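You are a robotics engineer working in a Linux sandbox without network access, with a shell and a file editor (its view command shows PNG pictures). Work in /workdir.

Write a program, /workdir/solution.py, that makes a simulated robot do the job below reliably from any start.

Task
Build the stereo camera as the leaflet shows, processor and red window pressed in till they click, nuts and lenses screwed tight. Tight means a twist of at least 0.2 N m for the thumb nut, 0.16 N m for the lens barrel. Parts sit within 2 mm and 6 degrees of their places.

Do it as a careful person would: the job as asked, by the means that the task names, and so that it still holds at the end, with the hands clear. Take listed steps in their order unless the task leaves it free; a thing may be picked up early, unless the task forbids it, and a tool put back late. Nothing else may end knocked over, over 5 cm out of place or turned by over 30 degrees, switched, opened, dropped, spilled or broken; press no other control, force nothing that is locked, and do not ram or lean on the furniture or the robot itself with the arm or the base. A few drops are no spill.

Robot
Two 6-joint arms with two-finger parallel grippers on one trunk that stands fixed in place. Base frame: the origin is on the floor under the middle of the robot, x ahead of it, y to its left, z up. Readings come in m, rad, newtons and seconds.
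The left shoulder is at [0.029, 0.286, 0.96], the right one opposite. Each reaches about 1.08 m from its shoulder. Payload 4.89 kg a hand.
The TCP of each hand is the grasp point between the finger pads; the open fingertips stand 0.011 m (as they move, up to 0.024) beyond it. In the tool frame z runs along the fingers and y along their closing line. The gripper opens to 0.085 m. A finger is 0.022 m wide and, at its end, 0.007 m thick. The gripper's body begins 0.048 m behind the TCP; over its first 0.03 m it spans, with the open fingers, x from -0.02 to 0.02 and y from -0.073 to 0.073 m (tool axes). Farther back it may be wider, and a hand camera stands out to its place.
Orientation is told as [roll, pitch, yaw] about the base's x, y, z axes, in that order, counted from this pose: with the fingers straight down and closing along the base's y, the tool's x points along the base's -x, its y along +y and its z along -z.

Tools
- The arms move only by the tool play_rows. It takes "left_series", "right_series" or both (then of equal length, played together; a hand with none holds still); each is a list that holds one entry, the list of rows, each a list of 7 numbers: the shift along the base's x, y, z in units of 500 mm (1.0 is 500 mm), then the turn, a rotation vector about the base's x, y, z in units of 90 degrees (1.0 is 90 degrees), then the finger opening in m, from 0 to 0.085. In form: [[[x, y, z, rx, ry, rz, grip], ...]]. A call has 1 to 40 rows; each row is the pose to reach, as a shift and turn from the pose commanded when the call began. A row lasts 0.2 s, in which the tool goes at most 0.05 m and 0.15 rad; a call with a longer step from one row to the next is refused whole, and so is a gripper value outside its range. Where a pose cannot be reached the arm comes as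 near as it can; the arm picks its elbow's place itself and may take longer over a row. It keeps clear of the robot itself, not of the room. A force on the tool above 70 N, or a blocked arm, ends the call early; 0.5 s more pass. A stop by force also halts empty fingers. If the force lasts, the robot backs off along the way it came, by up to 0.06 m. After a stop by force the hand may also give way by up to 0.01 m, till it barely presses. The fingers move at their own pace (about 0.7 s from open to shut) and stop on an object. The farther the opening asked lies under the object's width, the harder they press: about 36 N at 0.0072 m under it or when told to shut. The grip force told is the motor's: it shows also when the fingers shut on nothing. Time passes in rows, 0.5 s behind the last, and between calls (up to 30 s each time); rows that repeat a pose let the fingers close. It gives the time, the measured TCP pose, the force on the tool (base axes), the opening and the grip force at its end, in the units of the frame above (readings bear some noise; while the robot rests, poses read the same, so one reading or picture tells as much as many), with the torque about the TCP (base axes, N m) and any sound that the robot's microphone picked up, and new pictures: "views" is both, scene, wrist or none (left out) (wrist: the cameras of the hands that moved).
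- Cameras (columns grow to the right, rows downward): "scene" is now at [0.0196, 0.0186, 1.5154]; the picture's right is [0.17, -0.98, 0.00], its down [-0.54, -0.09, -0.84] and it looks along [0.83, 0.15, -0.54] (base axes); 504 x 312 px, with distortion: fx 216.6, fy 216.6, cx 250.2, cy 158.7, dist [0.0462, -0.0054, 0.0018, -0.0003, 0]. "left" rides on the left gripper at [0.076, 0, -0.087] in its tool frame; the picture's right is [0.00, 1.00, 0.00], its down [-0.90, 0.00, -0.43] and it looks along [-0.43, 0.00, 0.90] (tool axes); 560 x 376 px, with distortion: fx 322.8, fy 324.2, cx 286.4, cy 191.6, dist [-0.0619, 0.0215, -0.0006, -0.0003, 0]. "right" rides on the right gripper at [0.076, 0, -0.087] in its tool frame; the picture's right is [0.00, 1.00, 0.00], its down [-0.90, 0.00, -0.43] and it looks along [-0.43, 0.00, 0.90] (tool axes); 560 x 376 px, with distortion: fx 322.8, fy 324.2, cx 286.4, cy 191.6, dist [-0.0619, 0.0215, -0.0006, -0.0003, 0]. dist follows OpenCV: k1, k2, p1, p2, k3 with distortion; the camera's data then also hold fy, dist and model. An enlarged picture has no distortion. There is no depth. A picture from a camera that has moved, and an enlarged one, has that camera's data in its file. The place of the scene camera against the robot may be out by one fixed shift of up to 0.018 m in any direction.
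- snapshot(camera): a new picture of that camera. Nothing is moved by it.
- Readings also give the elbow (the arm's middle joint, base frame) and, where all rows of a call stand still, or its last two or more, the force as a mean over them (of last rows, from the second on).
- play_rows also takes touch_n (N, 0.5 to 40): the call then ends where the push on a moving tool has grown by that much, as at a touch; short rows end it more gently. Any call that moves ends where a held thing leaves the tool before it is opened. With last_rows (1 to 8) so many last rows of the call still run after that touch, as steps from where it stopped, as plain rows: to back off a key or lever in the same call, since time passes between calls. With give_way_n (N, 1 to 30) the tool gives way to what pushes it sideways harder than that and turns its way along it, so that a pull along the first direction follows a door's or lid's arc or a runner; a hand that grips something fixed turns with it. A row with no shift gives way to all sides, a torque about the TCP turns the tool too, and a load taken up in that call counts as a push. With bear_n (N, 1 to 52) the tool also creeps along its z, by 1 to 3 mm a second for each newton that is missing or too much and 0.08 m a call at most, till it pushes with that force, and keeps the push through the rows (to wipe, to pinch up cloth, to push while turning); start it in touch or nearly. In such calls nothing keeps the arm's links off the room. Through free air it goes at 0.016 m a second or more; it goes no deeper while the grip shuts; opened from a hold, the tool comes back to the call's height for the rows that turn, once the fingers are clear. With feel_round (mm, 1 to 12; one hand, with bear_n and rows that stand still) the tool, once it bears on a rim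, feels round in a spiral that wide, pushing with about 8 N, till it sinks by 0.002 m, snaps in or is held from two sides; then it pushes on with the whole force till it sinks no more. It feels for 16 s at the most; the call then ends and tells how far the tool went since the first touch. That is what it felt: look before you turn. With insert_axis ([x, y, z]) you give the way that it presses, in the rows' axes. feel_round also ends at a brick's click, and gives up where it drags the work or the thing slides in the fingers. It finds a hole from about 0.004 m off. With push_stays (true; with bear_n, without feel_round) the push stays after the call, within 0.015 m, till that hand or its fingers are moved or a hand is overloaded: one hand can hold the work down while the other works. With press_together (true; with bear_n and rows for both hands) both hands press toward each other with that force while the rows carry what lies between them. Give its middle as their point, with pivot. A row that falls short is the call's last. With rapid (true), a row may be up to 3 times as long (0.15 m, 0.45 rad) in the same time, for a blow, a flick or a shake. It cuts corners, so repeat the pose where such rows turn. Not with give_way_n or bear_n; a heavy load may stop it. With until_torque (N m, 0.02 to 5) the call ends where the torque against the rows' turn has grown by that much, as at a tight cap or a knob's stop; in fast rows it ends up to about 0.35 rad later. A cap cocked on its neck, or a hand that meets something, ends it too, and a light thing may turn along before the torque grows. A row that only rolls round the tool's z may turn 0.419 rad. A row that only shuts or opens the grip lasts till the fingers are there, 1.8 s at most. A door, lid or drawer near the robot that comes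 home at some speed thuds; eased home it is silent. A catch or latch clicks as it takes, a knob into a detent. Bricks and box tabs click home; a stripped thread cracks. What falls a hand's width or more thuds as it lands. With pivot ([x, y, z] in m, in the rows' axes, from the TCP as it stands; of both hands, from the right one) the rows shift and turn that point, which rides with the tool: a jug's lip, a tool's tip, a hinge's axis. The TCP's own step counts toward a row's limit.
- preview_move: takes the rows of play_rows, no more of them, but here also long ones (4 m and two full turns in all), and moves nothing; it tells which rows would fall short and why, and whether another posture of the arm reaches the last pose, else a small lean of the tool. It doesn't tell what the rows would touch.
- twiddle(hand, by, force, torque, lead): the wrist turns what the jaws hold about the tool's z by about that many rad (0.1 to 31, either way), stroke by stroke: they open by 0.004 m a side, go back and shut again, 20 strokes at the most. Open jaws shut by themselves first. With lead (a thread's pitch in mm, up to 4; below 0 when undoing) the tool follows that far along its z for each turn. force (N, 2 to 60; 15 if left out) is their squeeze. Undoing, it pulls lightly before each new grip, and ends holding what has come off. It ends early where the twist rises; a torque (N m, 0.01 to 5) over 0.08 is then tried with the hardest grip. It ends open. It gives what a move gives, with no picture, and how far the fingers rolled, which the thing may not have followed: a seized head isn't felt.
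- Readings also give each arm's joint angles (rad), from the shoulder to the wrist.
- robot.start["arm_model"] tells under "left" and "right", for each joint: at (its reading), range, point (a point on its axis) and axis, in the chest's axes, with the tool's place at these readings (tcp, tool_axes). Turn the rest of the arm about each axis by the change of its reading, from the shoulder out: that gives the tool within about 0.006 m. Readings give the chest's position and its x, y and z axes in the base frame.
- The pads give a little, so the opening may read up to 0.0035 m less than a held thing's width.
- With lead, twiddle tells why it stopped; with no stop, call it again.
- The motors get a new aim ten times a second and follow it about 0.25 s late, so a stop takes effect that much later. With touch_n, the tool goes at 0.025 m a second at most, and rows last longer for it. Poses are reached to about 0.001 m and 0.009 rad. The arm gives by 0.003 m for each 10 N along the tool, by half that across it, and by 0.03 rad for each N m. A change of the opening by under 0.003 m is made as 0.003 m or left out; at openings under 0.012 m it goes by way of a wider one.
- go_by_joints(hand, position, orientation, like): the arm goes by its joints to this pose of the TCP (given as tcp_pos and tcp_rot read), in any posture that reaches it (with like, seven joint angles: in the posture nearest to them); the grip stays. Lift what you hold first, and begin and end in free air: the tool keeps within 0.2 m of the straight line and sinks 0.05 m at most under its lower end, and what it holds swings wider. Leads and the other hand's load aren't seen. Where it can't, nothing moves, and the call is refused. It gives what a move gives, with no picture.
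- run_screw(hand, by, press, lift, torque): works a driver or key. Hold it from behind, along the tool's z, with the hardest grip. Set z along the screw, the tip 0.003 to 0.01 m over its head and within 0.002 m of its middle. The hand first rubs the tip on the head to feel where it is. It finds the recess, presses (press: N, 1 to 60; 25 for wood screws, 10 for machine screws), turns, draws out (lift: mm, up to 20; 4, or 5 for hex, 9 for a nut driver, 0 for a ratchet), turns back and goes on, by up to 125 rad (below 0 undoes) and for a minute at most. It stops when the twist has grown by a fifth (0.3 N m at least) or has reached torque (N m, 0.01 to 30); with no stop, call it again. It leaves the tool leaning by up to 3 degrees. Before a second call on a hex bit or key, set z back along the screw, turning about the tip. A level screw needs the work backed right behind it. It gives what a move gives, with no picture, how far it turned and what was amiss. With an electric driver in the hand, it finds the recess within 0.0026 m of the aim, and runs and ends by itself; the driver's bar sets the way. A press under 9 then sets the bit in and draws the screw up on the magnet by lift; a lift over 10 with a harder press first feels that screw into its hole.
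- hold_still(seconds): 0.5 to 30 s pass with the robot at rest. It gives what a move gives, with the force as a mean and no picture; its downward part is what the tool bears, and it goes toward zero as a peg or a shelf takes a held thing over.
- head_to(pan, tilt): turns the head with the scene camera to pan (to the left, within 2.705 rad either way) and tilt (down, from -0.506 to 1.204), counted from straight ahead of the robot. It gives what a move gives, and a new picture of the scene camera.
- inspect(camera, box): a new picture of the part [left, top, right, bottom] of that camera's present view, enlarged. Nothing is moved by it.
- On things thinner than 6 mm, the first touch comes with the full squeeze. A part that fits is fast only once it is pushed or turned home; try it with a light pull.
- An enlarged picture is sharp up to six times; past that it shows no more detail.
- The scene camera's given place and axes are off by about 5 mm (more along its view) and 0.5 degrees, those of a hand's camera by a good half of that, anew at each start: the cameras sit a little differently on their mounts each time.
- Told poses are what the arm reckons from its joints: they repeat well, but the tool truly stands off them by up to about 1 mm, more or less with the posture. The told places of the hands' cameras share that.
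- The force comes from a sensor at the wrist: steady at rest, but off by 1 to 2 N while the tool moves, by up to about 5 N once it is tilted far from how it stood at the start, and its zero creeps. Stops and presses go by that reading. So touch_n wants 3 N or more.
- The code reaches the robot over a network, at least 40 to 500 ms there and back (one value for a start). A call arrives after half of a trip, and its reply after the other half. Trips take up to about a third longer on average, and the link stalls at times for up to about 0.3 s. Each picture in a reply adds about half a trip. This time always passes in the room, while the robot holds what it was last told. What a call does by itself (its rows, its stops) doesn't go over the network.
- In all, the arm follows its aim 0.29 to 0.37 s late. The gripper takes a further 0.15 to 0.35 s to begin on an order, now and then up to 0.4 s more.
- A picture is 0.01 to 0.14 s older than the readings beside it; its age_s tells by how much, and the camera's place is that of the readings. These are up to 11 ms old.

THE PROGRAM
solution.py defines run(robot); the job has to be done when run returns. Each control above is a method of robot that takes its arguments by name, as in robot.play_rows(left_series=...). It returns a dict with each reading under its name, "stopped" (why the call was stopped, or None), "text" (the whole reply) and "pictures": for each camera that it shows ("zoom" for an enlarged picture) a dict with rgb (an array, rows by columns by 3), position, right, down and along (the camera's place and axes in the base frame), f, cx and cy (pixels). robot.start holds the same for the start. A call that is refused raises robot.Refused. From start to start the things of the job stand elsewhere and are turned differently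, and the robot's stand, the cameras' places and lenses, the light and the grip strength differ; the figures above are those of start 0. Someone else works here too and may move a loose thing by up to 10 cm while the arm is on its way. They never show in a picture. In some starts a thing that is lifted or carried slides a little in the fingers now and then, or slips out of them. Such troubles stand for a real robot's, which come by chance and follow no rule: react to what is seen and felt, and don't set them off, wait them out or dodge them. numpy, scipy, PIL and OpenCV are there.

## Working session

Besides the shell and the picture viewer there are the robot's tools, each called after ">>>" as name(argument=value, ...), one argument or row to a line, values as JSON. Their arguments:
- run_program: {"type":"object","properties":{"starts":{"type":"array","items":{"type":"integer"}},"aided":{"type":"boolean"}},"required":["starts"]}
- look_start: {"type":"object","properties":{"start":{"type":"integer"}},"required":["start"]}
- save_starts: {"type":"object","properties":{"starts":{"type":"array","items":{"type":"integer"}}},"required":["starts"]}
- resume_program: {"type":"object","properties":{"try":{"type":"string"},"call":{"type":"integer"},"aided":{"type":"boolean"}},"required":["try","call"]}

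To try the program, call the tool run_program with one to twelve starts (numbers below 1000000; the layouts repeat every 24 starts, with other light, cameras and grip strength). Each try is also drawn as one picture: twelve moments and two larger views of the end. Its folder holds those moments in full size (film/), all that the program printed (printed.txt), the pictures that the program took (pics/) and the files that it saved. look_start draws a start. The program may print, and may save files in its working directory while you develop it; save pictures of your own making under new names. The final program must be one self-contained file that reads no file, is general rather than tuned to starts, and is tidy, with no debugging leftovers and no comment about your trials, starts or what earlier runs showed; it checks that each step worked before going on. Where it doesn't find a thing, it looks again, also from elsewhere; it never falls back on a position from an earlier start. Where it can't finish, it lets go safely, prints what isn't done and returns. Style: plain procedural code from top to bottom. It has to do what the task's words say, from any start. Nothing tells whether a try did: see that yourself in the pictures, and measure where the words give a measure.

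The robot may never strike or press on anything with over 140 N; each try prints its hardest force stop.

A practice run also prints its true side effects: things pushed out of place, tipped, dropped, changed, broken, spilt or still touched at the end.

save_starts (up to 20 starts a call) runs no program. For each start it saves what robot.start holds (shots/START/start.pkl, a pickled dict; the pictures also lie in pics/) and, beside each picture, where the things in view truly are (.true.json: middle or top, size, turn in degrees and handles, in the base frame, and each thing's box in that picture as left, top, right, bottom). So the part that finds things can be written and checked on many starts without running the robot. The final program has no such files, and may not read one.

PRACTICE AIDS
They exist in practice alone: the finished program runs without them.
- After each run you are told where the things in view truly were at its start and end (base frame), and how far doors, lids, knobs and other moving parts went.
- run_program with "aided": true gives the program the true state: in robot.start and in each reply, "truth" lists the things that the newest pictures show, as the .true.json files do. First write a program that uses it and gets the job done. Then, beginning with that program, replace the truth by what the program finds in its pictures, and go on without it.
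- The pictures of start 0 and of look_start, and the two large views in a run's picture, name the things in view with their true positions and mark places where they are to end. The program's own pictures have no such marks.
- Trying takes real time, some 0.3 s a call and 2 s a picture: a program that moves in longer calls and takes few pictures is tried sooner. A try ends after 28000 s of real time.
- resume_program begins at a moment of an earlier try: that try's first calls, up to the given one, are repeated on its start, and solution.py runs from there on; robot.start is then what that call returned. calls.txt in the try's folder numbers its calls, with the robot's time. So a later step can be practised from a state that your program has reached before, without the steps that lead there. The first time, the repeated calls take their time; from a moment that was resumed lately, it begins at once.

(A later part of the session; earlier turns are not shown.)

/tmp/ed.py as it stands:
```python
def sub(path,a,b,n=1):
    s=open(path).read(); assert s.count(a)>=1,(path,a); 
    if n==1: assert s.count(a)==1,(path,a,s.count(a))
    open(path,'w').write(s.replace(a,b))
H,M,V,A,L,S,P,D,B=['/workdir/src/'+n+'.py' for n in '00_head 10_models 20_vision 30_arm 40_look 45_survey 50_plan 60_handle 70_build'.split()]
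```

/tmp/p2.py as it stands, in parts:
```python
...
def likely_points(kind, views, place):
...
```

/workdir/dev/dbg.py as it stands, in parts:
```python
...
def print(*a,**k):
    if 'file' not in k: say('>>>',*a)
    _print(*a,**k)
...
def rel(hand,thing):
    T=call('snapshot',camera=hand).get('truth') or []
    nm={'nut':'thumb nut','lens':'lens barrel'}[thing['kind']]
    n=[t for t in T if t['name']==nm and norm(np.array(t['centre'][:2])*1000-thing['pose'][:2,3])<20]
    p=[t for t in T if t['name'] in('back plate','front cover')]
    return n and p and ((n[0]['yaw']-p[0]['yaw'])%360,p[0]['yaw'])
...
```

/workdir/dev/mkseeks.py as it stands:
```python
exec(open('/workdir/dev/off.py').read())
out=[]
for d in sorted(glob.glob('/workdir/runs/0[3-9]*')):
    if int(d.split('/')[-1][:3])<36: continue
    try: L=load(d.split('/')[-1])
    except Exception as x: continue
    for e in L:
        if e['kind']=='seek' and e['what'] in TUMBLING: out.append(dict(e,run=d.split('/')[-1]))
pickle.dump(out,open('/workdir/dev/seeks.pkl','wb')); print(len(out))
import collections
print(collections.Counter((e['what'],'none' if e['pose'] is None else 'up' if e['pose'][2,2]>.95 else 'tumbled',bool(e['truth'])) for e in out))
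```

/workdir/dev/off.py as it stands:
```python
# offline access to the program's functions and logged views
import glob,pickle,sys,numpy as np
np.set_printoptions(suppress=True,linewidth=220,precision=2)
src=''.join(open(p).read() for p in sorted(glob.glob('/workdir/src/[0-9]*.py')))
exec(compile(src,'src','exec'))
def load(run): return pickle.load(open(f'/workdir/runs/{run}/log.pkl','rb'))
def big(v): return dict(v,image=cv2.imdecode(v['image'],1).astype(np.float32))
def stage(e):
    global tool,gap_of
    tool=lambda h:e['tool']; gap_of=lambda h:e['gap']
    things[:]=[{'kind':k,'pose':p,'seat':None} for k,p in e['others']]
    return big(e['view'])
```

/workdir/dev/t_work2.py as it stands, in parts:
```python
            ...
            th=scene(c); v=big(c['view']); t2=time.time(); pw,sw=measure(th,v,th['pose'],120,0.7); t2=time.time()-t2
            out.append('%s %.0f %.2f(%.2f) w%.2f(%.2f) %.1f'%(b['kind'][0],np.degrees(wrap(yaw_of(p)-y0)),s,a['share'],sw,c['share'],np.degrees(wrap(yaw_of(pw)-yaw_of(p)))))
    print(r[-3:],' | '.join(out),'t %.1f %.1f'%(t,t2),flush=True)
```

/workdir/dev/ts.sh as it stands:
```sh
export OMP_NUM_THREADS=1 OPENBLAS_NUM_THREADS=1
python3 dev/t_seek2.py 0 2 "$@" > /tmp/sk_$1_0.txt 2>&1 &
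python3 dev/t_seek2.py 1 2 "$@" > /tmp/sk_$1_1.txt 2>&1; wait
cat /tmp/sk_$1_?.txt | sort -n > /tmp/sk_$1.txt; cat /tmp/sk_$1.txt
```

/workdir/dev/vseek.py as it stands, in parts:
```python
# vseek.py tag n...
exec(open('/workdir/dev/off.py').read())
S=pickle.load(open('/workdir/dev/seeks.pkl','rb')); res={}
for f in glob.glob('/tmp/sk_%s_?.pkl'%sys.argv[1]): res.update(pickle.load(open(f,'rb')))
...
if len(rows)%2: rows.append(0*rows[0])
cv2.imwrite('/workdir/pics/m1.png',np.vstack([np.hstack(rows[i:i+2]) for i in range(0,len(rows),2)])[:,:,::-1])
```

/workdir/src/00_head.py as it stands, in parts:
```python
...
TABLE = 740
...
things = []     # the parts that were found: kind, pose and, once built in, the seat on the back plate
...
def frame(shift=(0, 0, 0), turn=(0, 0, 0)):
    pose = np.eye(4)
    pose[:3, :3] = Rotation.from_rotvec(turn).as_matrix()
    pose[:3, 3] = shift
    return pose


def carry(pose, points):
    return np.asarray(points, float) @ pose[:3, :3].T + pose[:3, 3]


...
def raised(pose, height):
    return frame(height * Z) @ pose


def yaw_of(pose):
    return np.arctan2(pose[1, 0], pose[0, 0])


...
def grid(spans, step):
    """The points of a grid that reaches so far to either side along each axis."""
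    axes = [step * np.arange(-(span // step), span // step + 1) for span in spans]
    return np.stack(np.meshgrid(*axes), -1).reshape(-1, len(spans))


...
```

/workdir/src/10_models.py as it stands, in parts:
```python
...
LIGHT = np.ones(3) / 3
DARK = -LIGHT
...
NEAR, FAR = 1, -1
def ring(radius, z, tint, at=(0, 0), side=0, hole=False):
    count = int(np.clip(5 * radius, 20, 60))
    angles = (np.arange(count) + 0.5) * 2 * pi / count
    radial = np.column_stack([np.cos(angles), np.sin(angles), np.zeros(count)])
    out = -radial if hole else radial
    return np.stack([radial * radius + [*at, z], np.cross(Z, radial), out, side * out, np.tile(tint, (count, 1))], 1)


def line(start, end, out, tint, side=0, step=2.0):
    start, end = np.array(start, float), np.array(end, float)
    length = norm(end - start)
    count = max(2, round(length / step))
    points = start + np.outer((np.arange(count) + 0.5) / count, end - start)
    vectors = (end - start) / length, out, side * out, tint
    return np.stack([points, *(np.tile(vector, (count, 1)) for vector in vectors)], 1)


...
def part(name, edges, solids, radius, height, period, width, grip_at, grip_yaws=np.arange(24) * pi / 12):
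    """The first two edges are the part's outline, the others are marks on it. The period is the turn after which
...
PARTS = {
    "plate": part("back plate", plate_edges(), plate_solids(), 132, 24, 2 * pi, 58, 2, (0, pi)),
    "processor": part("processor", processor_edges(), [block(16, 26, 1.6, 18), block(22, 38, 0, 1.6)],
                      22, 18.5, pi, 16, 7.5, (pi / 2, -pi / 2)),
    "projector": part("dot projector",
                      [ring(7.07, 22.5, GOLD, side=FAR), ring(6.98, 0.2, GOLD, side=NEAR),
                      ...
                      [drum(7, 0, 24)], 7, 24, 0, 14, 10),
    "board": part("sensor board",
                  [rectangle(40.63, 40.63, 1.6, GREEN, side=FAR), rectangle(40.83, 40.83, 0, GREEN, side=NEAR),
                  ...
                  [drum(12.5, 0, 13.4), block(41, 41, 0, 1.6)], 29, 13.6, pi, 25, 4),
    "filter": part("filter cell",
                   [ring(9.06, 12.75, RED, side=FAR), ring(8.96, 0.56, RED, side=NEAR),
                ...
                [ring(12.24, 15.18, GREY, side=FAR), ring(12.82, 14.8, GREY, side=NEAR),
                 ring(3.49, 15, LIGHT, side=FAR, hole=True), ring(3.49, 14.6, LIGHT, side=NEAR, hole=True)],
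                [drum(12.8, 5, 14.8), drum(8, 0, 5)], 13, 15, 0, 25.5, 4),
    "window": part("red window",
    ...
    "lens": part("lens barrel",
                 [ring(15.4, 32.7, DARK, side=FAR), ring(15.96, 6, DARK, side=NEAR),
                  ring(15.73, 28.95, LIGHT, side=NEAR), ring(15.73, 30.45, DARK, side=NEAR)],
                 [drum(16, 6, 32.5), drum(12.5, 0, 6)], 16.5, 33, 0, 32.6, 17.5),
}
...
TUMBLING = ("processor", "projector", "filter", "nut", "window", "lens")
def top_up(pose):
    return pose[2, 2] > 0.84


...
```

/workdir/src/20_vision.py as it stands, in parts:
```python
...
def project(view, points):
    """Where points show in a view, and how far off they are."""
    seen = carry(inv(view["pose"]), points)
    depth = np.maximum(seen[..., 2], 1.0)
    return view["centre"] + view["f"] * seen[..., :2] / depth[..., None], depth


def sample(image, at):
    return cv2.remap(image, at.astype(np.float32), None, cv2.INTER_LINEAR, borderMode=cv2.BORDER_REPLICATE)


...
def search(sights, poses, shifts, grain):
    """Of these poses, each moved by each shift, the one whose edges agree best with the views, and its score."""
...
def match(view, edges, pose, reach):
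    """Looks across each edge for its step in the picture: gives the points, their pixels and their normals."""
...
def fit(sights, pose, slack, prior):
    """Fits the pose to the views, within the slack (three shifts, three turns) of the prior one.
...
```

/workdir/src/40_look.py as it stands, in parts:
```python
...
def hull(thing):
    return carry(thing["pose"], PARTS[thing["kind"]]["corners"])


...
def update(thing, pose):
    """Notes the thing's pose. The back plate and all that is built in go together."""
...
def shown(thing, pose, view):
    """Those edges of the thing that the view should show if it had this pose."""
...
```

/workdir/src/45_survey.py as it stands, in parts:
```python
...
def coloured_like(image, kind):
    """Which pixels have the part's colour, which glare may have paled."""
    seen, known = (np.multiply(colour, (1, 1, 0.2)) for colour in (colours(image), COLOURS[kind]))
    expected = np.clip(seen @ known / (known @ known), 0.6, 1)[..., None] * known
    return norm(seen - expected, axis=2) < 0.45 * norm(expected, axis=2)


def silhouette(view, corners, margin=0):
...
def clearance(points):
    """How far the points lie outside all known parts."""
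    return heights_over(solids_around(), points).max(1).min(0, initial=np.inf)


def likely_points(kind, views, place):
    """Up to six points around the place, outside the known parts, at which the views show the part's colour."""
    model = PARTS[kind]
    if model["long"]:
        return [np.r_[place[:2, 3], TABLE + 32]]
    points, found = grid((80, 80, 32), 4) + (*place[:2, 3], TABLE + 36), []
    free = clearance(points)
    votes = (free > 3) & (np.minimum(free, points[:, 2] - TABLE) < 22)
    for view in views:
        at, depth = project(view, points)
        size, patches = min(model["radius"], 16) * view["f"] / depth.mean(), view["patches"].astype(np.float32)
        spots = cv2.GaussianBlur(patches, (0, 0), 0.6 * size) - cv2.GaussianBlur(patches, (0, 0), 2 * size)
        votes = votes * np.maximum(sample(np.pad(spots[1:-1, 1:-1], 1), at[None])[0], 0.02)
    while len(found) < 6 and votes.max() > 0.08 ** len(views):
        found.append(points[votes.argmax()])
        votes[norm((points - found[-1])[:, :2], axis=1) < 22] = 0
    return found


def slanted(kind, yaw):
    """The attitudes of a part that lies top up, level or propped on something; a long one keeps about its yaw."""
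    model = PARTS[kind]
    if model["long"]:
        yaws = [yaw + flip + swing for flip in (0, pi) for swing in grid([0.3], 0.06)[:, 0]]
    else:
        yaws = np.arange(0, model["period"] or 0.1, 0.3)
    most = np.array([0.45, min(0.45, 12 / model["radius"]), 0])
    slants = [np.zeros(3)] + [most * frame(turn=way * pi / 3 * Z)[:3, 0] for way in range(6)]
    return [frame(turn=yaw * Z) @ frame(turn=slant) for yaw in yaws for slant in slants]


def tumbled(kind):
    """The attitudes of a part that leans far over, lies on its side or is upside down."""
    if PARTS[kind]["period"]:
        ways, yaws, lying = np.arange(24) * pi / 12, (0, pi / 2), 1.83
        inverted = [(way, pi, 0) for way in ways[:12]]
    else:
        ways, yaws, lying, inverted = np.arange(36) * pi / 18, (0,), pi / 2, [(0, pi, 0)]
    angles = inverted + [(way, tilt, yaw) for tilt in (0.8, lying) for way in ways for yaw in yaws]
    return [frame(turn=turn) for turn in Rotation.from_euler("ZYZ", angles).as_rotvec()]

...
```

```bash
cd /workdir; grep -h -B4 "make_out.*\*(.\... t1[67][0-9]" runs/*/trace.txt | grep "blob\|make_out" | cut -c1-170; echo; grep -h "blob.*-> \(nut\|lens\|window\|filter\|projector\|processor\|board\)" runs/05[4-7]*/trace.txt | sed "s/.*\[('\([a-z]*\)', \([0-9.]*\)).*/\1 \2/" | sort | awk '{a[$1]=a[$1]" "$2; n[$1]++} END{for(k in a) print k,n[k],substr(a[k],1,70)}'
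timeout 500 bash dev/ts.sh p2l /tmp/p2.py lens > /dev/null; sort -s -n -k1,1 /tmp/sk_p2l_?.txt | grep -v pts | cut -c1-200
```

```text
[ 115 c79]   blob 21 [918. -99.] 68 -> None None None [('board', 0.12), ('processor', 0.0), ('processor', 0.0)]
[ 135 c87]   make_out 22 projector [918. -99.] 21s - (0.35 t88 [ 974. -158.  777.]) - *(0.38 t166 [982. -88. 767.]) - (0.36 t92 [990. -51. 776.]) - -
[ 167 c87]   blob 22 [762. 296.] 42 -> None None None [('processor', 0.49), ('processor', 0.29), ('lens', 0.29)]
[ 181 c93]   make_out 23 processor [762. 296.] 69s - *(0.67 t179 [760. 297. 750.]) - (0.38 t90 [767. 309. 745.]) - - - -
[ 253 c109]   blob 26 [701. 238.] 43 -> None None None [('processor', 0.49), ('processor', 0.29), ('lens', 0.2)]
[ 268 c115]   make_out 27 processor [701. 238.] 19s - *(0.83 t179 [699. 239. 749.])
[ 387 c155]   blob 35 [ 720. -308.] 42 -> None None None [('processor', 0.64), ('filter', 0.18), ('processor', 0.17)]
[ 402 c161]   make_out 36 processor [ 720. -308.] 19s - *(0.82 t179 [ 720. -308.  749.])
[ 583 c218]   make_out 52 processor [ 799. -281.] 8s *(0.76 t5 [ 800. -281.  765.])
[ 607 c224]   make_out 55 processor [ 799. -281.] 21s - *(0.85 t179 [ 799. -281.  749.])
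[ 669 c239]   blob 58 [ 722. -303.] 42 -> None None None [('processor', 0.48), ('processor', 0.31), ('lens', 0.18)]
[ 683 c245]   make_out 59 processor [ 722. -303.] 16s - *(0.84 t178 [ 721. -302.  748.])
[ 766 c268]   make_out 64 processor [925. -65.] 3s 
[ 785 c274]   make_out 67 processor [ 800. -283.] 18s - *(0.83 t178 [ 799. -282.  748.])
[ 266 c132]   blob 29 [681. 378.] 43 -> None None None [('processor', 0.45), ('processor', 0.27), ('lens', 0.2)]
[ 281 c138]   make_out 30 processor [681. 378.] 24s - *(0.81 t179 [679. 379. 749.])
[ 344 c154]   blob 33 [761. 357.] 42 -> None None None [('processor', 0.49), ('processor', 0.31), ('lens', 0.18)]
[ 344 c155]   blob 34 [860. 232.] 29 -> None None None [('board', 0.08), ('board', 0.05), ('processor', 0.0)]
[ 359 c161]   make_out 35 processor [761. 357.] 19s - *(0.76 t178 [759. 358. 750.])
[ 408 c174]   blob 39 [761. 357.] 42 -> None None None [('processor', 0.44), ('processor', 0.4), ('lens', 0.19)]
[ 408 c175]   blob 40 [856. 201.] 22 -> None None None [('lens', 0.14), ('processor', 0.0), ('processor', 0.0)]
[ 422 c181]   make_out 41 processor [761. 357.] 20s - *(0.81 t179 [759. 358. 749.])
[ 459 c187]   make_out 44 processor [760. 358.] 18s - *(0.82 t179 [760. 358. 749.])
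[ 530 c203]   blob 47 [660. 336.] 42 -> None None None [('processor', 0.56), ('processor', 0.22), ('lens', 0.21)]
[ 530 c204]   blob 48 [757. 211.] 28 -> None None None [('board', 0.12), ('board', 0.12), ('processor', 0.0)]
[ 546 c210]   make_out 49 processor [660. 336.] 74s - *(0.67 t179 [658. 338. 749.]) - - - - - -
[ 623 c228]   blob 52 [ 721. -263.] 42 -> None None None [('processor', 0.49), ('lens', 0.29), ('processor', 0.27)]
[ 637 c234]   make_out 53 processor [ 721. -263.] 19s - *(0.83 t179 [ 720. -262.  748.])
[ 712 c253]   blob 56 [680.  76.] 43 -> None None None [('processor', 0.6), ('processor', 0.29), ('lens', 0.26)]
[ 727 c259]   make_out 57 processor [680.  76.] 17s - *(0.81 t179 [679.  77. 749.])
[ 790 c276]   blob 60 [681. -63.] 42 -> None None None [('processor', 0.47), ('processor', 0.36), ('lens', 0.27)]
[ 805 c282]   make_out 61 processor [681. -63.] 18s - *(0.76 t177 [680. -62. 749.])
[ 858 c297]   blob 65 [681. -62.] 42 -> None None None [('processor', 0.42), ('lens', 0.31), ('processor', 0.24)]
[ 873 c303]   make_out 66 processor [681. -62.] 21s - *(0.83 t178 [680. -62. 748.])
[ 909 c309]   make_out 69 processor [680. -62.] 20s - *(0.82 t178 [680. -62. 749.])
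[ 743 c272]   make_out 65 nut [640. 319.] 25s *(0.75 t1 [642. 319. 742.]) (0.66 t179 [642. 319. 746.]) - - - - - -
[ 786 c278]   make_out 68 nut [640. 320.] 24s - - - *(0.63 t178 [642. 319. 746.]) - - - -
[1163 c395]   blob 96 [787. 511.] 45 -> None None None [('nut', 0.67), ('lens', 0.33), ('window', 0.21)]
[1180 c401]   make_out 97 lens [787. 511.] 24s - *(0.47 t179 [785. 510. 755.]) - -
[ 591 c251]   blob 58 [ 837. -136.] 24 -> None None None [('nut', 0.56), ('lens', 0.39), ('filter', 0.26)]
[ 606 c257]   make_out 59 nut [ 837. -136.] 27s - - - - - - - *(0.70 t178 [ 839. -138.  745.])
[ 430 c196]   blob 45 [ 769. -252.] 23 -> None None None [('nut', 0.69), ('lens', 0.32), ('filter', 0.27)]
[ 445 c202]   make_out 46 nut [ 769. -252.] 7s - *(0.60 t179 [ 772. -251.  745.])
[ 694 c287]   blob 65 [ 719. -141.] 29 -> None None None [('window', 0.62), ('filter', 0.39), ('projector', 0.3)]
[ 709 c293]   make_out 66 window [ 719. -141.] 8s - *(0.64 t178 [ 722. -140.  746.])
[ 541 c237]   blob 61 [743.  53.] 25 -> None None None [('filter', 0.37), ('board', 0.36), ('projector', 0.35)]
[ 556 c243]   make_out 62 window [743.  53.] 9s - *(0.58 t177 [746.  53. 746.])
[ 773 c416]   blob 97 [868. 274.] 29 -> None None None [('window', 0.61), ('filter', 0.42), ('nut', 0.33)]
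[ 788 c422]   make_out 98 window [868. 274.] 12s - *(0.75 t179 [870. 275. 746.])
[ 967 c501]   blob 117 [ 751. -196.] 40 -> lens [ 747.39 -195.22] -0 [('lens', 0.94), ('nut', 0.45), ('processor', 0.24)]
[ 981 c507]   make_out 118 lens [ 748. -192.] 50s - *(0.37 t178 [ 748. -194.  759.]) - - - (0.36 t41 [ 746. -203.  759.]) - -
[ 578 c342]   blob 85 [ 751. -177.] 24 -> None None None [('nut', 0.57), ('window', 0.26), ('filter', 0.23)]
[ 592 c348]   make_out 86 nut [ 751. -177.] 15s - *(0.71 t179 [ 752. -176.  745.])
[ 733 c404]   blob 97 [ 718. -274.] 24 -> None None None [('nut', 0.62), ('lens', 0.29), ('filter', 0.24)]
[ 747 c410]   make_out 98 nut [ 718. -274.] 15s - *(0.65 t179 [ 720. -273.  745.])
[ 249 c144]   blob 36 [ 722. -239.] 24 -> None None None [('projector', 0.63), ('lens', 0.26), ('filter', 0.24)]
[ 264 c150]   make_out 37 projector [ 722. -239.] 9s - *(0.66 t179 [ 720. -240.  752.])
[ 774 c471]   blob 101 [692.  12.] 27 -> None None None [('window', 0.6), ('projector', 0.43), ('nut', 0.36)]
[ 788 c477]   make_out 102 window [692.  12.] 8s (0.36 t41 [693.  13. 752.]) *(0.69 t179 [693.  12. 747.])
[ 909 c515]   blob 110 [677. 201.] 27 -> None None None [('window', 0.61), ('filter', 0.36), ('nut', 0.36)]
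[ 924 c521]   make_out 111 window [677. 201.] 11s - *(0.68 t179 [678. 201. 747.])
[1106 c514]   blob 46 [885. 252.] 24 -> None None None [('nut', 0.7), ('filter', 0.25), ('window', 0.22)]
[1122 c520]   make_out 47 nut [885. 252.] 14s - (0.43 t90 [803. 224. 753.]) (0.36 t39 [891. 254. 748.]) *(0.59 t179 [889. 253. 744.])

processor 38  0.78 0.86 0.87 0.88 0.89 0.92 0.92 0.93 0.94 0.94 0.96 0.97 0.97 0.97
window 38  0.98 0.99 0.99 0.99 1.0 1.0 1.0 1.0 1.0 1.0 1.0 1.0 1.0 1.0 1.0 1.0 1
projector 41  0.96 0.96 0.96 0.98 1.0 1.0 1.0 1.0 1.0 1.0 1.0 1.0 1.0 1.0 1.0 1.0 1
nut 78  0.89 0.91 0.94 0.94 0.95 0.95 0.95 0.95 0.95 0.95 0.96 0.96 0.96 0.96
board 79  0.86 0.91 0.93 0.94 0.94 0.94 0.95 0.95 0.96 0.96 0.96 0.97 0.97 0.97
lens 80  0.92 0.92 0.93 0.94 0.94 0.94 0.94 0.94 0.94 0.94 0.94 0.94 0.94 0.94
filter 73  0.96 0.96 0.97 0.97 0.99 0.99 1.0 1.0 1.0 1.0 1.0 1.0 1.0 1.0 1.0 1.0
  7     0.54/0.54 n725 s142 [737, 92, 756] t88  | 0.35/0.35 n768 s99 [734, 94, 756] t89  | 0.31/0.31 n668 s36 [734, 93, 758] t72 x | 0.29/0.29 n601 s18 [735, 97, 760] t42 x
  7 ok  036_start25 67 lens 0.54 (737, 92, 756, 88) [(736, 92, 756, 90)] 12s
  8     0.49/0.49 n728 s138 [737, 92, 757] t89  | 0.37/0.37 n468 s56 [822, 47, 760] t38 x | 0.36/0.36 n255 s-27 [823, 46, 760] t29 x | 0.35/0.35 n550 s60 [813, 44, 760] t177 x
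  8 ok  036_start25 72 lens 0.49 (737, 92, 757, 89) [(736, 92, 756, 90)] 58s
  9     0.56/0.56 n740 s142 [737, 92, 757] t89  | 0.36/0.36 n766 s114 [732, 95, 757] t90  | 0.33/0.33 n659 s40 [734, 93, 759] t70 x | 0.29/0.29 n304 s-35 [730, 97, 763] t26 x
  9 ok  036_start25 75 lens 0.56 (737, 92, 757, 89) [(736, 92, 756, 90)] 11s
 10     0.53/0.53 n730 s146 [737, 92, 756] t89  | 0.35/0.35 n770 s105 [733, 94, 757] t90  | 0.34/0.34 n611 s25 [738, 99, 759] t42 x | 0.31/0.31 n672 s33 [734, 93, 758] t72 x
 10 ok  036_start25 80 lens 0.53 (737, 92, 756, 89) [(736, 92, 756, 90)] 12s
 11     0.55/0.55 n741 s135 [737, 92, 757] t89  | 0.35/0.35 n655 s44 [734, 93, 759] t71  | 0.33/0.33 n570 s9 [735, 97, 760] t36 x | 0.30/0.30 n617 s32 [734, 91, 756] t62 x
 11 ok  036_start25 83 lens 0.55 (737, 92, 757, 89) [(736, 92, 756, 90)] 10s
 26     0.44/0.44 n851 s271 [785, 511, 756] t177  | 0.36/0.36 n287 s-8 [786, 515, 756] t21 x | 0.35/0.35 n320 s8 [785, 510, 755] t1 x | 0.31/0.31 n267 s-23 [786, 508, 754] t25 x
 26 ok  036_start27 97 lens 0.44 (785, 511, 756, 177) [(784, 511, 756, 180)] 47s
 27     0.52/0.52 n753 s223 [798, 402, 756] t89  | 0.33/0.33 n782 s151 [798, 397, 754] t89 x | 0.32/0.32 n577 s46 [799, 398, 756] t34 x | 0.31/0.31 n270 s-21 [797, 409, 760] t26 x
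 27 ok  036_start27 101 lens 0.52 (798, 402, 756, 89) [(798, 402, 756, 90)] 12s
 28     0.56/0.56 n809 s199 [798, 402, 755] t88  | 0.36/0.36 n761 s143 [798, 398, 755] t89  | 0.35/0.35 n265 s3 [797, 393, 760] t28 x | 0.29/0.29 n589 s49 [798, 398, 759] t38 x
 28 ok  036_start27 104 lens 0.56 (798, 402, 755, 88) [(798, 402, 756, 90)] 11s
 43     0.42/0.42 n753 s95 [841, -167, 755] t91  | 0.39/0.39 n804 s130 [838, -169, 754] t91  | 0.32/0.32 n303 s-44 [832, -170, 756] t26 x | 0.29/0.29 n577 s26 [840, -166, 759] t39 x
 43 BAD 037_start29 80 lens 0.42 (841, -167, 755, 91) [(837, -169, 756, 90)] 49s
 44     0.49/0.49 n762 s134 [740, -322, 755] t89  | 0.38/0.38 n771 s122 [740, -319, 755] t89  | 0.34/0.34 n286 s-29 [740, -330, 762] t26 x | 0.31/0.31 n264 s-7 [741, -314, 759] t28 x
 44 ok  037_start29 84 lens 0.49 (740, -322, 755, 89) [(740, -323, 756, 90)] 51s
 45     0.55/0.55 n823 s185 [740, -322, 755] t89  | 0.37/0.37 n762 s111 [740, -319, 755] t89  | 0.30/0.30 n580 s27 [740, -318, 761] t40 x | 0.28/0.28 n270 s-9 [740, -314, 761] t27 x
 45 ok  037_start29 87 lens 0.55 (740, -322, 755, 89) [(740, -323, 756, 90)] 12s
 57     0.44/0.44 n883 s151 [839, -36, 756] t86  | 0.30/0.30 n809 s92 [834, -38, 757] t91 x | 0.29/0.29 n300 s-48 [832, -38, 758] t27 x | 0.28/0.28 n649 s48 [837, -37, 757] t65 x
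 57 ok  037_start30 84 lens 0.44 (839, -36, 756, 86) [(837, -36, 756, 90)] 49s
 58     0.47/0.47 n752 s196 [680, -124, 755] t88  | 0.36/0.36 n256 s-19 [746, -186, 766] t2 x | 0.33/0.33 n572 s57 [747, -190, 764] t179 x | 0.32/0.32 n336 s-41 [680, -117, 758] t23 x
 58 ok  037_start30 88 lens 0.47 (680, -124, 755, 88) [(680, -123, 756, 90)] 52s
 59     0.51/0.51 n823 s199 [680, -124, 755] t90  | 0.35/0.35 n759 s123 [680, -121, 755] t88  | 0.32/0.32 n317 s-42 [679, -116, 758] t28 x | 0.31/0.31 n590 s46 [682, -121, 759] t35 x
 59 ok  037_start30 91 lens 0.51 (680, -124, 755, 90) [(680, -123, 756, 90)] 11s
 74     0.61/0.61 n326 s36 [748, -195, 755] t1 x | 0.40/0.40 n307 s-3 [749, -198, 756] t17 x | 0.36/0.36 n858 s195 [748, -195, 759] t178  | 0.35/0.35 n295 s-1 [749, -190, 757] t19 x
 74 BAD 038_start30 118 lens 0.36 (748, -195, 759, 178) [(748, -194, 756, 0)] 42s
 75     0.43/0.43 n759 s142 [680, -258, 754] t87  | 0.35/0.35 n765 s139 [680, -255, 755] t88  | 0.31/0.31 n284 s0 [680, -251, 758] t25 x | 0.30/0.30 n264 s-38 [681, -260, 759] t27 x
 75 ok  038_start30 122 lens 0.43 (680, -258, 754, 87) [(680, -257, 756, 90)] 43s
 96     0.51/0.51 n747 s184 [827, -132, 755] t88  | 0.37/0.37 n265 s-21 [824, -125, 760] t28 x | 0.35/0.35 n787 s124 [827, -129, 756] t89  | 0.32/0.32 n266 s-24 [830, -141, 764] t27 x
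 96  ?  054_start125 114 lens 0.51 (827, -132, 755, 88) [] 11s
106     0.33/0.33 n571 s-36 [773, -197, 772] t37 x | 0.31/0.31 n267 s-54 [762, -191, 768] t24 x | 0.31/0.31 n582 s-47 [773, -203, 772] t38 x | 0.31/0.31 n609 s-19 [749, -206, 771] t38 x
106 ok  055_start133 124 lens 0.00 None [] 34s
108     0.45/0.45 n103 s-90 [721, -17, 753] t31 x | 0.34/0.34 n511 s103 [713, -11, 765] t176 x | 0.33/0.33 n266 s-62 [709, -6, 769] t22 x | 0.33/0.33 n186 s-50 [710, -6, 757] t29 x
108 ok  055_start133 177 lens 0.00 None [] 33s
```

```bash
cd /workdir; grep -h "make_out.* lens.*\*(.\... t[0-9] " runs/0[345]*/trace.txt | sed 's/.*\*(\(....\).*/\1/' | sort -n | tr '\n' ' '; echo; for k in nut window filter projector processor; do echo -n "$k: "; grep -h "make_out.* $k.*\*(.\... t[0-9] " runs/03[6-9]*/trace.txt runs/0[45]*/trace.txt | sed 's/.*\*(\(....\).*/\1/' | sort -n | tr '\n' ' '; echo; done
cat > /tmp/vm.py <<'EOF'
exec(open('/workdir/dev/off.py').read())
exec(open(sys.argv[1]).read())
S=pickle.load(open('/workdir/dev/seeks.pkl','rb')); res={}
for f in glob.glob('/tmp/sk_base_?.pkl'): res.update(pickle.load(open(f,'rb')))
res[74]=frame((748,-195,739.5))
rows=[]
for n in map(int,sys.argv[2:]):
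    e=S[n]; things[:]=e['things']; k=e['what']; row=[]; pose=res.get(n); th={'kind':k,'seat':None}; V=[big(v) for v in e['views']]
    for _ in range(2): pose,share=fit([(v,shown(th,pose,v)) for v in V],pose,(5,5,5,.15,.15,1e-4),pose)
    for v in V:
        at0=np.clip(project(v,carry(pose,PARTS[k]['height']/2*Z))[0].round().astype(int),60,np.array(v['image'].shape[1::-1])-60)
        im=cv2.resize(v['image'][at0[1]-60:at0[1]+60,at0[0]-60:at0[0]+60],None,fx=5,fy=5,interpolation=cv2.INTER_CUBIC)
        im=(255*(np.clip(im,0,255)/255)**0.8).astype(np.uint8)
        E=shown(th,pose,v); f=lambda p:tuple(((p-at0+60+0.5)*5-0.5).round().astype(int))
        for p in project(v,carry(pose,E[:,0]))[0]: cv2.circle(im,f(p),1,(255,0,0),-1)
        pts,pix,nor=match(v,E,pose,1.0); P,dep=project(v,carry(pose,pts))
        for p,q,d in zip(P,pix,dep):
            good=norm(p-q)*d/v['f']<0.4; cv2.line(im,f(p),f(q),(0,255,0) if good else (255,255,0),1); cv2.circle(im,f(p),1,(0,255,0) if good else (255,255,0),-1)
        cv2.putText(im,'%d %.2f %.2f'%(n,share,fit([(v,E)],pose,(1,1,1,1e-3,1e-3,1e-3),pose)[1]),(3,15),0,0.5,(255,255,0)); row.append(im)
    rows.append(np.hstack(row))
cv2.imwrite('/workdir/pics/m1.png',np.vstack(rows)[:,:,::-1])
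EOF
python3 /tmp/vm.py /tmp/p2.py 74 57 43
```

```text
0.66 0.68 0.73 0.75 0.75 0.75 0.77 0.78 0.78 0.79 0.80 0.81 0.83 
nut: 0.75 0.89 0.89 0.93 0.95 0.95 0.96 0.96 0.98 
window: 0.84 0.93 0.95 0.95 0.95 0.96 
filter: 0.97 
projector: 0.72 0.77 0.81 0.81 0.84 0.87 0.90 0.91 0.92 0.92 0.97 
processor: 0.79 0.80 0.82 0.83 0.85 0.85 0.87 0.88 0.88 0.89 0.93 0.94 0.96 
```

View /workdir/pics/m1.png

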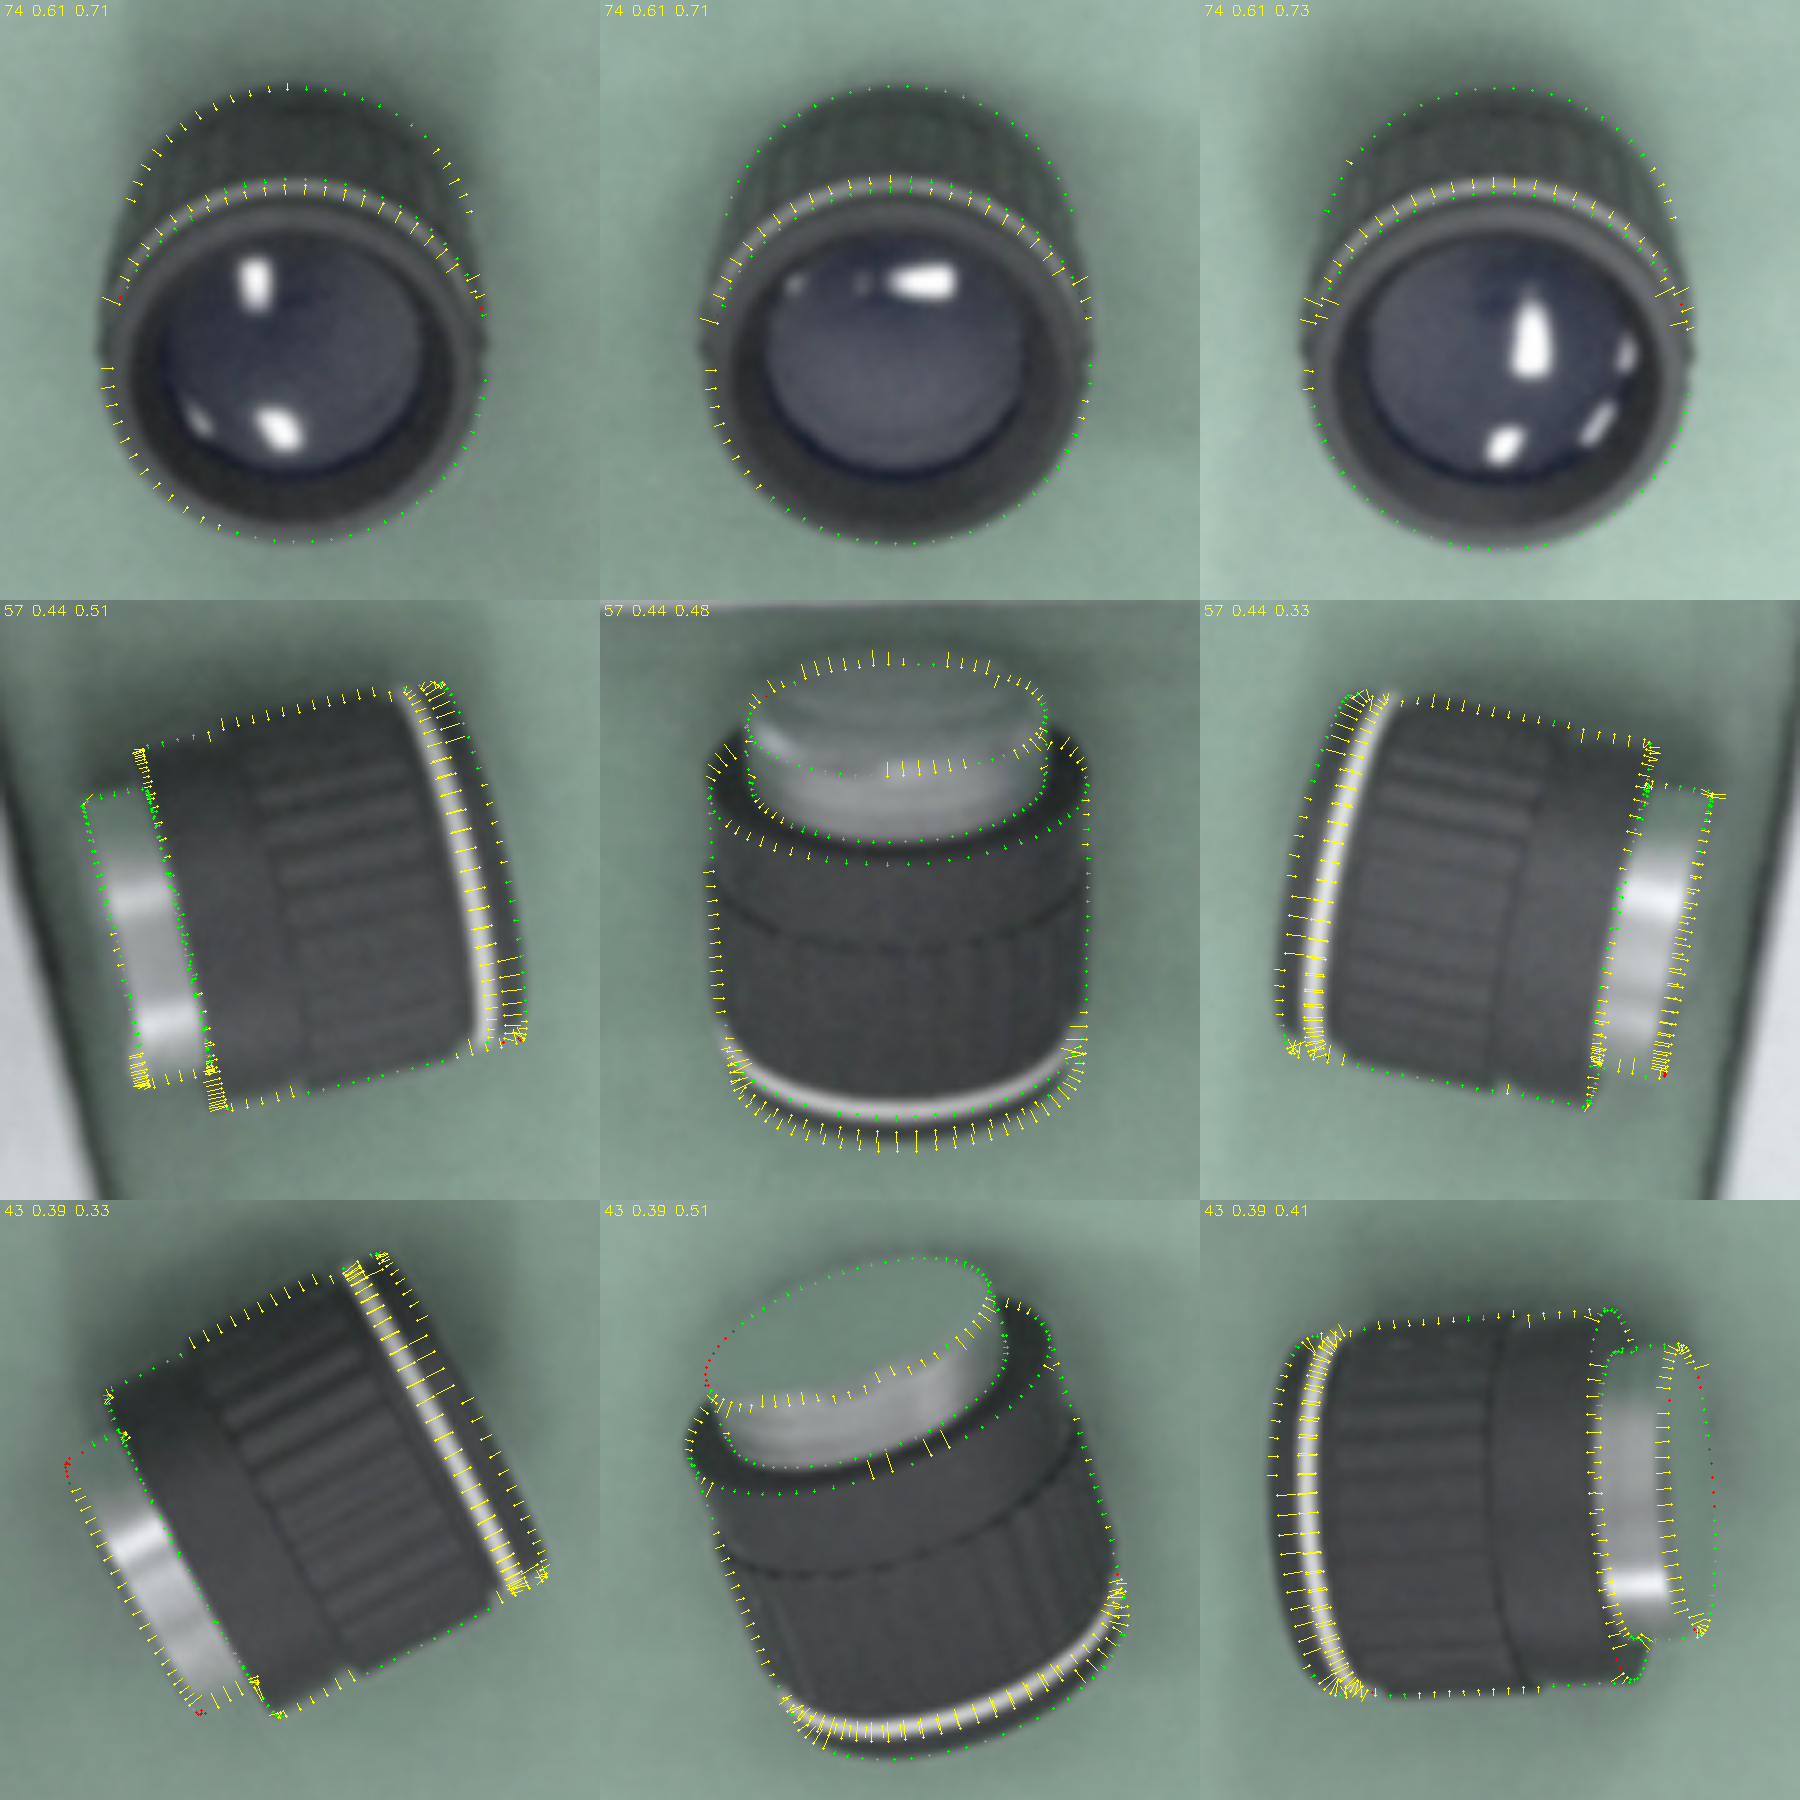

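```bash
cd /workdir; cp -r src src_old6; cat > /tmp/e11.py <<'EOF'
exec(open('/tmp/ed.py').read())
sub(M,'''def line(start, end, out, tint, side=0, step=2.0):''','''def stripe(radius, low, high, tint):
    """The two borders of a band around a part."""
    edges = np.stack([ring(radius, z, tint, side=NEAR) for z in (low, high)])
    edges[0, :, 2], edges[1, :, 2] = -Z, Z
    return np.concatenate(edges)


def line(start, end, out, tint, side=0, step=2.0):''')
sub(M,'''                 [ring(15.4, 32.7, DARK, side=FAR), ring(15.96, 6, DARK, side=NEAR),
                  ring(15.73, 28.95, LIGHT, side=NEAR), ring(15.73, 30.45, DARK, side=NEAR)],
''','''                 [ring(15.4, 32.7, DARK, side=FAR), ring(15.96, 6, DARK, side=NEAR),
                  stripe(15.73, 28.95, 30.45, LIGHT)],
''')
sub(M,'''                 ring(3.49, 15, LIGHT, side=FAR, hole=True), ring(3.49, 14.6, LIGHT, side=NEAR, hole=True)],
''','''                 ring(3.49, 15, LIGHT, side=FAR, hole=True), ring(3.49, 14.6, LIGHT, side=NEAR, hole=True),
                 ring(3.4, 0.1, LIGHT, hole=True)],
''')
s=open(S).read()
i=s.index('def likely_points'); 
s=s[:i]+'''def likely_points(kind, views, place):
    """Up to six points around the place, outside the known parts, at which the views show the part's colour.
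    It counts for less where a known part shows."""
    model = PARTS[kind]
    if model["long"]:
        return [np.r_[place[:2, 3], TABLE + 32]]
    points, found = grid((80, 80, 32), 4) + (*place[:2, 3], TABLE + 36), []
    free = clearance(points)
    votes = (free > 3) & (np.minimum(free, points[:, 2] - TABLE) < 22)
    for view in views:
        at, depth = project(view, points)
        known = np.any([silhouette(view, hull(other)) for other in things], 0)
        size, patches = min(model["radius"], 16) * view["f"] / depth.mean(), view["patches"] * (1 - 0.6 * known)
        spots = cv2.GaussianBlur(patches, (0, 0), 0.6 * size) - cv2.GaussianBlur(patches, (0, 0), 2 * size)
        votes = votes * np.maximum(sample(np.pad(spots[1:-1, 1:-1], 1), at[None])[0], 0.01)
    while len(found) < 6 and votes.max() > 0.04 ** len(views):
        found.append(points[votes.argmax()])
        votes[norm((points - found[-1])[:, :2], axis=1) < 22] = 0
    return found


def slanted(kind, yaw):
    """The attitudes of a part that lies top up, level or propped on something; a long one keeps about its yaw."""
    model = PARTS[kind]
    if model["long"]:
        yaws = [yaw + flip + swing for flip in (0, pi) for swing in grid([0.3], 0.06)[:, 0]]
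    else:
        yaws = np.arange(0, model["period"] or 0.1, 0.3)
    most = np.array([0.45, min(0.45, 12 / model["radius"]), 0])
    slants = [np.zeros(3)] + [most * frame(turn=way * pi / 3 * Z)[:3, 0] for way in range(6)]
    return [frame(turn=yaw * Z) @ frame(turn=slant) for yaw in yaws for slant in slants]


def tumbled(kind):
    """The attitudes of a part that leans far over, lies on its side or is upside down, grouped by their tilt."""
    ways = np.arange(24) * pi / 12
    if PARTS[kind]["period"]:
        yaws, tilts, inverted = (0, pi / 2), (0.8, 1.83), [(way, pi, 0) for way in ways[:12]]
    else:
        yaws, tilts, inverted = (0,), (0.7, 1.1, pi / 2, 2.3), [(0, pi, 0)]
    groups = [[(way, tilt, yaw) for way in ways for yaw in yaws] for tilt in tilts] + [inverted]
    return [[frame(turn=turn) for turn in Rotation.from_euler("ZYZ", angles).as_rotvec()] for angles in groups]


def believable(thing, views, share):
    """Whether enough edges bear the thing's pose out, its colour shows there, and it neither floats nor is sunk
    into the table, the back plate or another part."""
    patches = np.concatenate([view["patches"][silhouette(view, hull(thing))] for view in views])
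    middle, corners = carry(thing["pose"], [PARTS[thing["kind"]]["height"] / 2 * Z]), hull(thing)
    covered = clearance(corners * (1, 1, 0) + (TABLE + 5) * Z) < -2
    lowest = np.min(corners[:, 2] - TABLE - 9 * covered)
    borne = lowest > -4.5 and min(lowest, clearance(corners).min()) < 8
    needed = 0.5 if top_up(thing["pose"]) or thing["kind"] not in TUMBLING else 0.35
    return share > needed and patches.mean() > 0.2 and clearance(middle)[0] > 2 and borne


def try_attitudes(thing, views, point, attitudes):
    """Tries the thing in each attitude around the point. Gives the fits that can be believed: a merit, the share
    of the edges that bear it out, and the pose."""
    model, starts = PARTS[thing["kind"]], []
    span, grain = np.clip(model["radius"] / 2, 6, 20), np.clip(model["radius"] / 8, 2, 4)
    shifts, skip = grid((span, span, 16 if model["long"] else 10), grain), 1 + int(model["radius"] / 25)
    for attitude in attitudes:
        pose = frame(point) @ attitude @ frame(-model["height"] / 2 * Z)
        lowest = carry(pose, model["corners"])[:, 2].min() - TABLE
        level = grain * max(0, round(lowest / grain))
        pose = raised(pose, level - lowest)
        sights = [(view, edges) for view in views if len(edges := shown(thing, pose, view)[::skip])]
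        starts.append(search(sights, [pose], shifts[shifts[:, 2] >= -level], grain))
    for pose, _ in sorted(starts, key=lambda start: -start[1])[:6]:
        for _ in range(3):
            sights = [(view, edges) for view in views if len(edges := shown(thing, pose, view)) > 8]
            if len(sights) < 2:
                break
            pose, share = fit(sights, pose, (5, 5, 5, 0.15, 0.15, 0.15 if model["period"] else 1e-4), pose)
        else:
            if believable(dict(thing, pose=pose), views, share):
                yield (share - 0.3) * sum(len(edges) for _, edges in sights), share, pose


def make_out(kind, views, place):
    """The part of this kind that the views show around the place, however it lies, if there is one."""
    thing, fits = {"kind": kind, "seat": None}, [(0, 0, None)]
    views = [dict(view, patches=coloured_like(view["image"], kind)) for view in views]
    for point in likely_points(kind, views, place):
        fits += try_attitudes(thing, views, point, slanted(kind, yaw_of(place)))
        if kind in TUMBLING and max(share for _, share, _ in fits) < 0.82:
            fits += [found for group in tumbled(kind) for found in try_attitudes(thing, views, point, group)]
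        if max(share for _, share, _ in fits) > 0.55:
            break
    merit, _, pose = max(fits, key=lambda found: found[0])
    return dict(thing, pose=pose) if merit else None


'''
open(S,'w').write(s)
EOF
python3 /tmp/e11.py
cat > dev/t_seek2.py <<'EOF'
# t_seek2.py part parts tag [patch.py] [kinds]
exec(open('/workdir/dev/off.py').read())
import time
NAMES={'processor':'processor','projector':'dot proje','board':'sensor bo','filter':'filter ce','nut':'thumb nut','window':'projector','lens':'lens barr','cover':'front cov'}
part_,parts_=map(int,sys.argv[1:3]); tag=sys.argv[3]
if len(sys.argv)>4 and sys.argv[4]!='-': exec(open(sys.argv[4]).read())
kinds=sys.argv[5].split(',') if len(sys.argv)>5 else NAMES
S=[(n,e) for n,e in enumerate(pickle.load(open('/workdir/dev/seeks.pkl','rb'))) if e['what'] in kinds or str(n) in kinds]
res={}; _t=try_attitudes; F=[]
def try_attitudes(*a):
    r=list(_t(*a)); F.extend(r); return r
def desc(k,p): return (*carry(p,PARTS[k]['height']/2*Z).round().astype(int).tolist(),int(np.degrees(np.arccos(np.clip(p[2,2],-1,1)))))
for n,e in S[part_::parts_]:
    things[:]=e['things']; views=[big(v) for v in e['views']]; k=e['what']; t=time.process_time(); F.clear()
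    r=make_out(k,views,e['place']); tr=[(*x[1:4],x[5]) for x in e['truth'] if x[0]==NAMES[k]]
    if not e['truth'] and e['pose'] is not None: tr=[desc(k,e['pose'])]
    F.sort(key=lambda f:-f[0]); got=r and desc(k,r['pose'])
    rival=next((f for f in F if norm(np.subtract(desc(k,f[2]),got)*(1,1,1,.3))>4 or f[2][:3,2]@r['pose'][:3,2]<0.9),None)
    ok=(not r and not tr) or bool(r) and any(norm(np.subtract(got[:3],x[:3]))<4 and abs(got[3]-x[3])<9 for x in tr)
    print('%3d'%n,'ok ' if ok else 'BAD' if e['truth'] else ' ? ',k,'%.0f %.2f'%F[0][:2] if F else '',got,'' if ok else tr,'rival %.0f %.2f'%rival[:2]+str(desc(k,rival[2])) if rival else '','%.0fs'%(time.process_time()-t),flush=True)
    res[n]=r and r['pose']
pickle.dump(res,open('/tmp/sk_%s_%d.pkl'%(tag,part_),'wb'))
EOF
cat >> dev/mkseeks.py <<'EOF'
for d in sorted(glob.glob('/workdir/runs/0[3-9]*')):
    if int(d.split('/')[-1][:3])<36: continue
    try: L=load(d.split('/')[-1])
    except Exception as x: continue
    for e in L:
        if e['kind']=='seek' and e['what'] not in TUMBLING: out.append(dict(e,run=d.split('/')[-1]))
pickle.dump(out,open('/workdir/dev/seeks.pkl','wb')); print(len(out))
EOF
python3 dev/mkseeks.py | tail -1; bash dev/ts.sh p3 > /dev/null
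```

```text
172
Still running in the background as job /tmp/bash_jobs.1000/5723aec1c9b0 (pid 12001).
```

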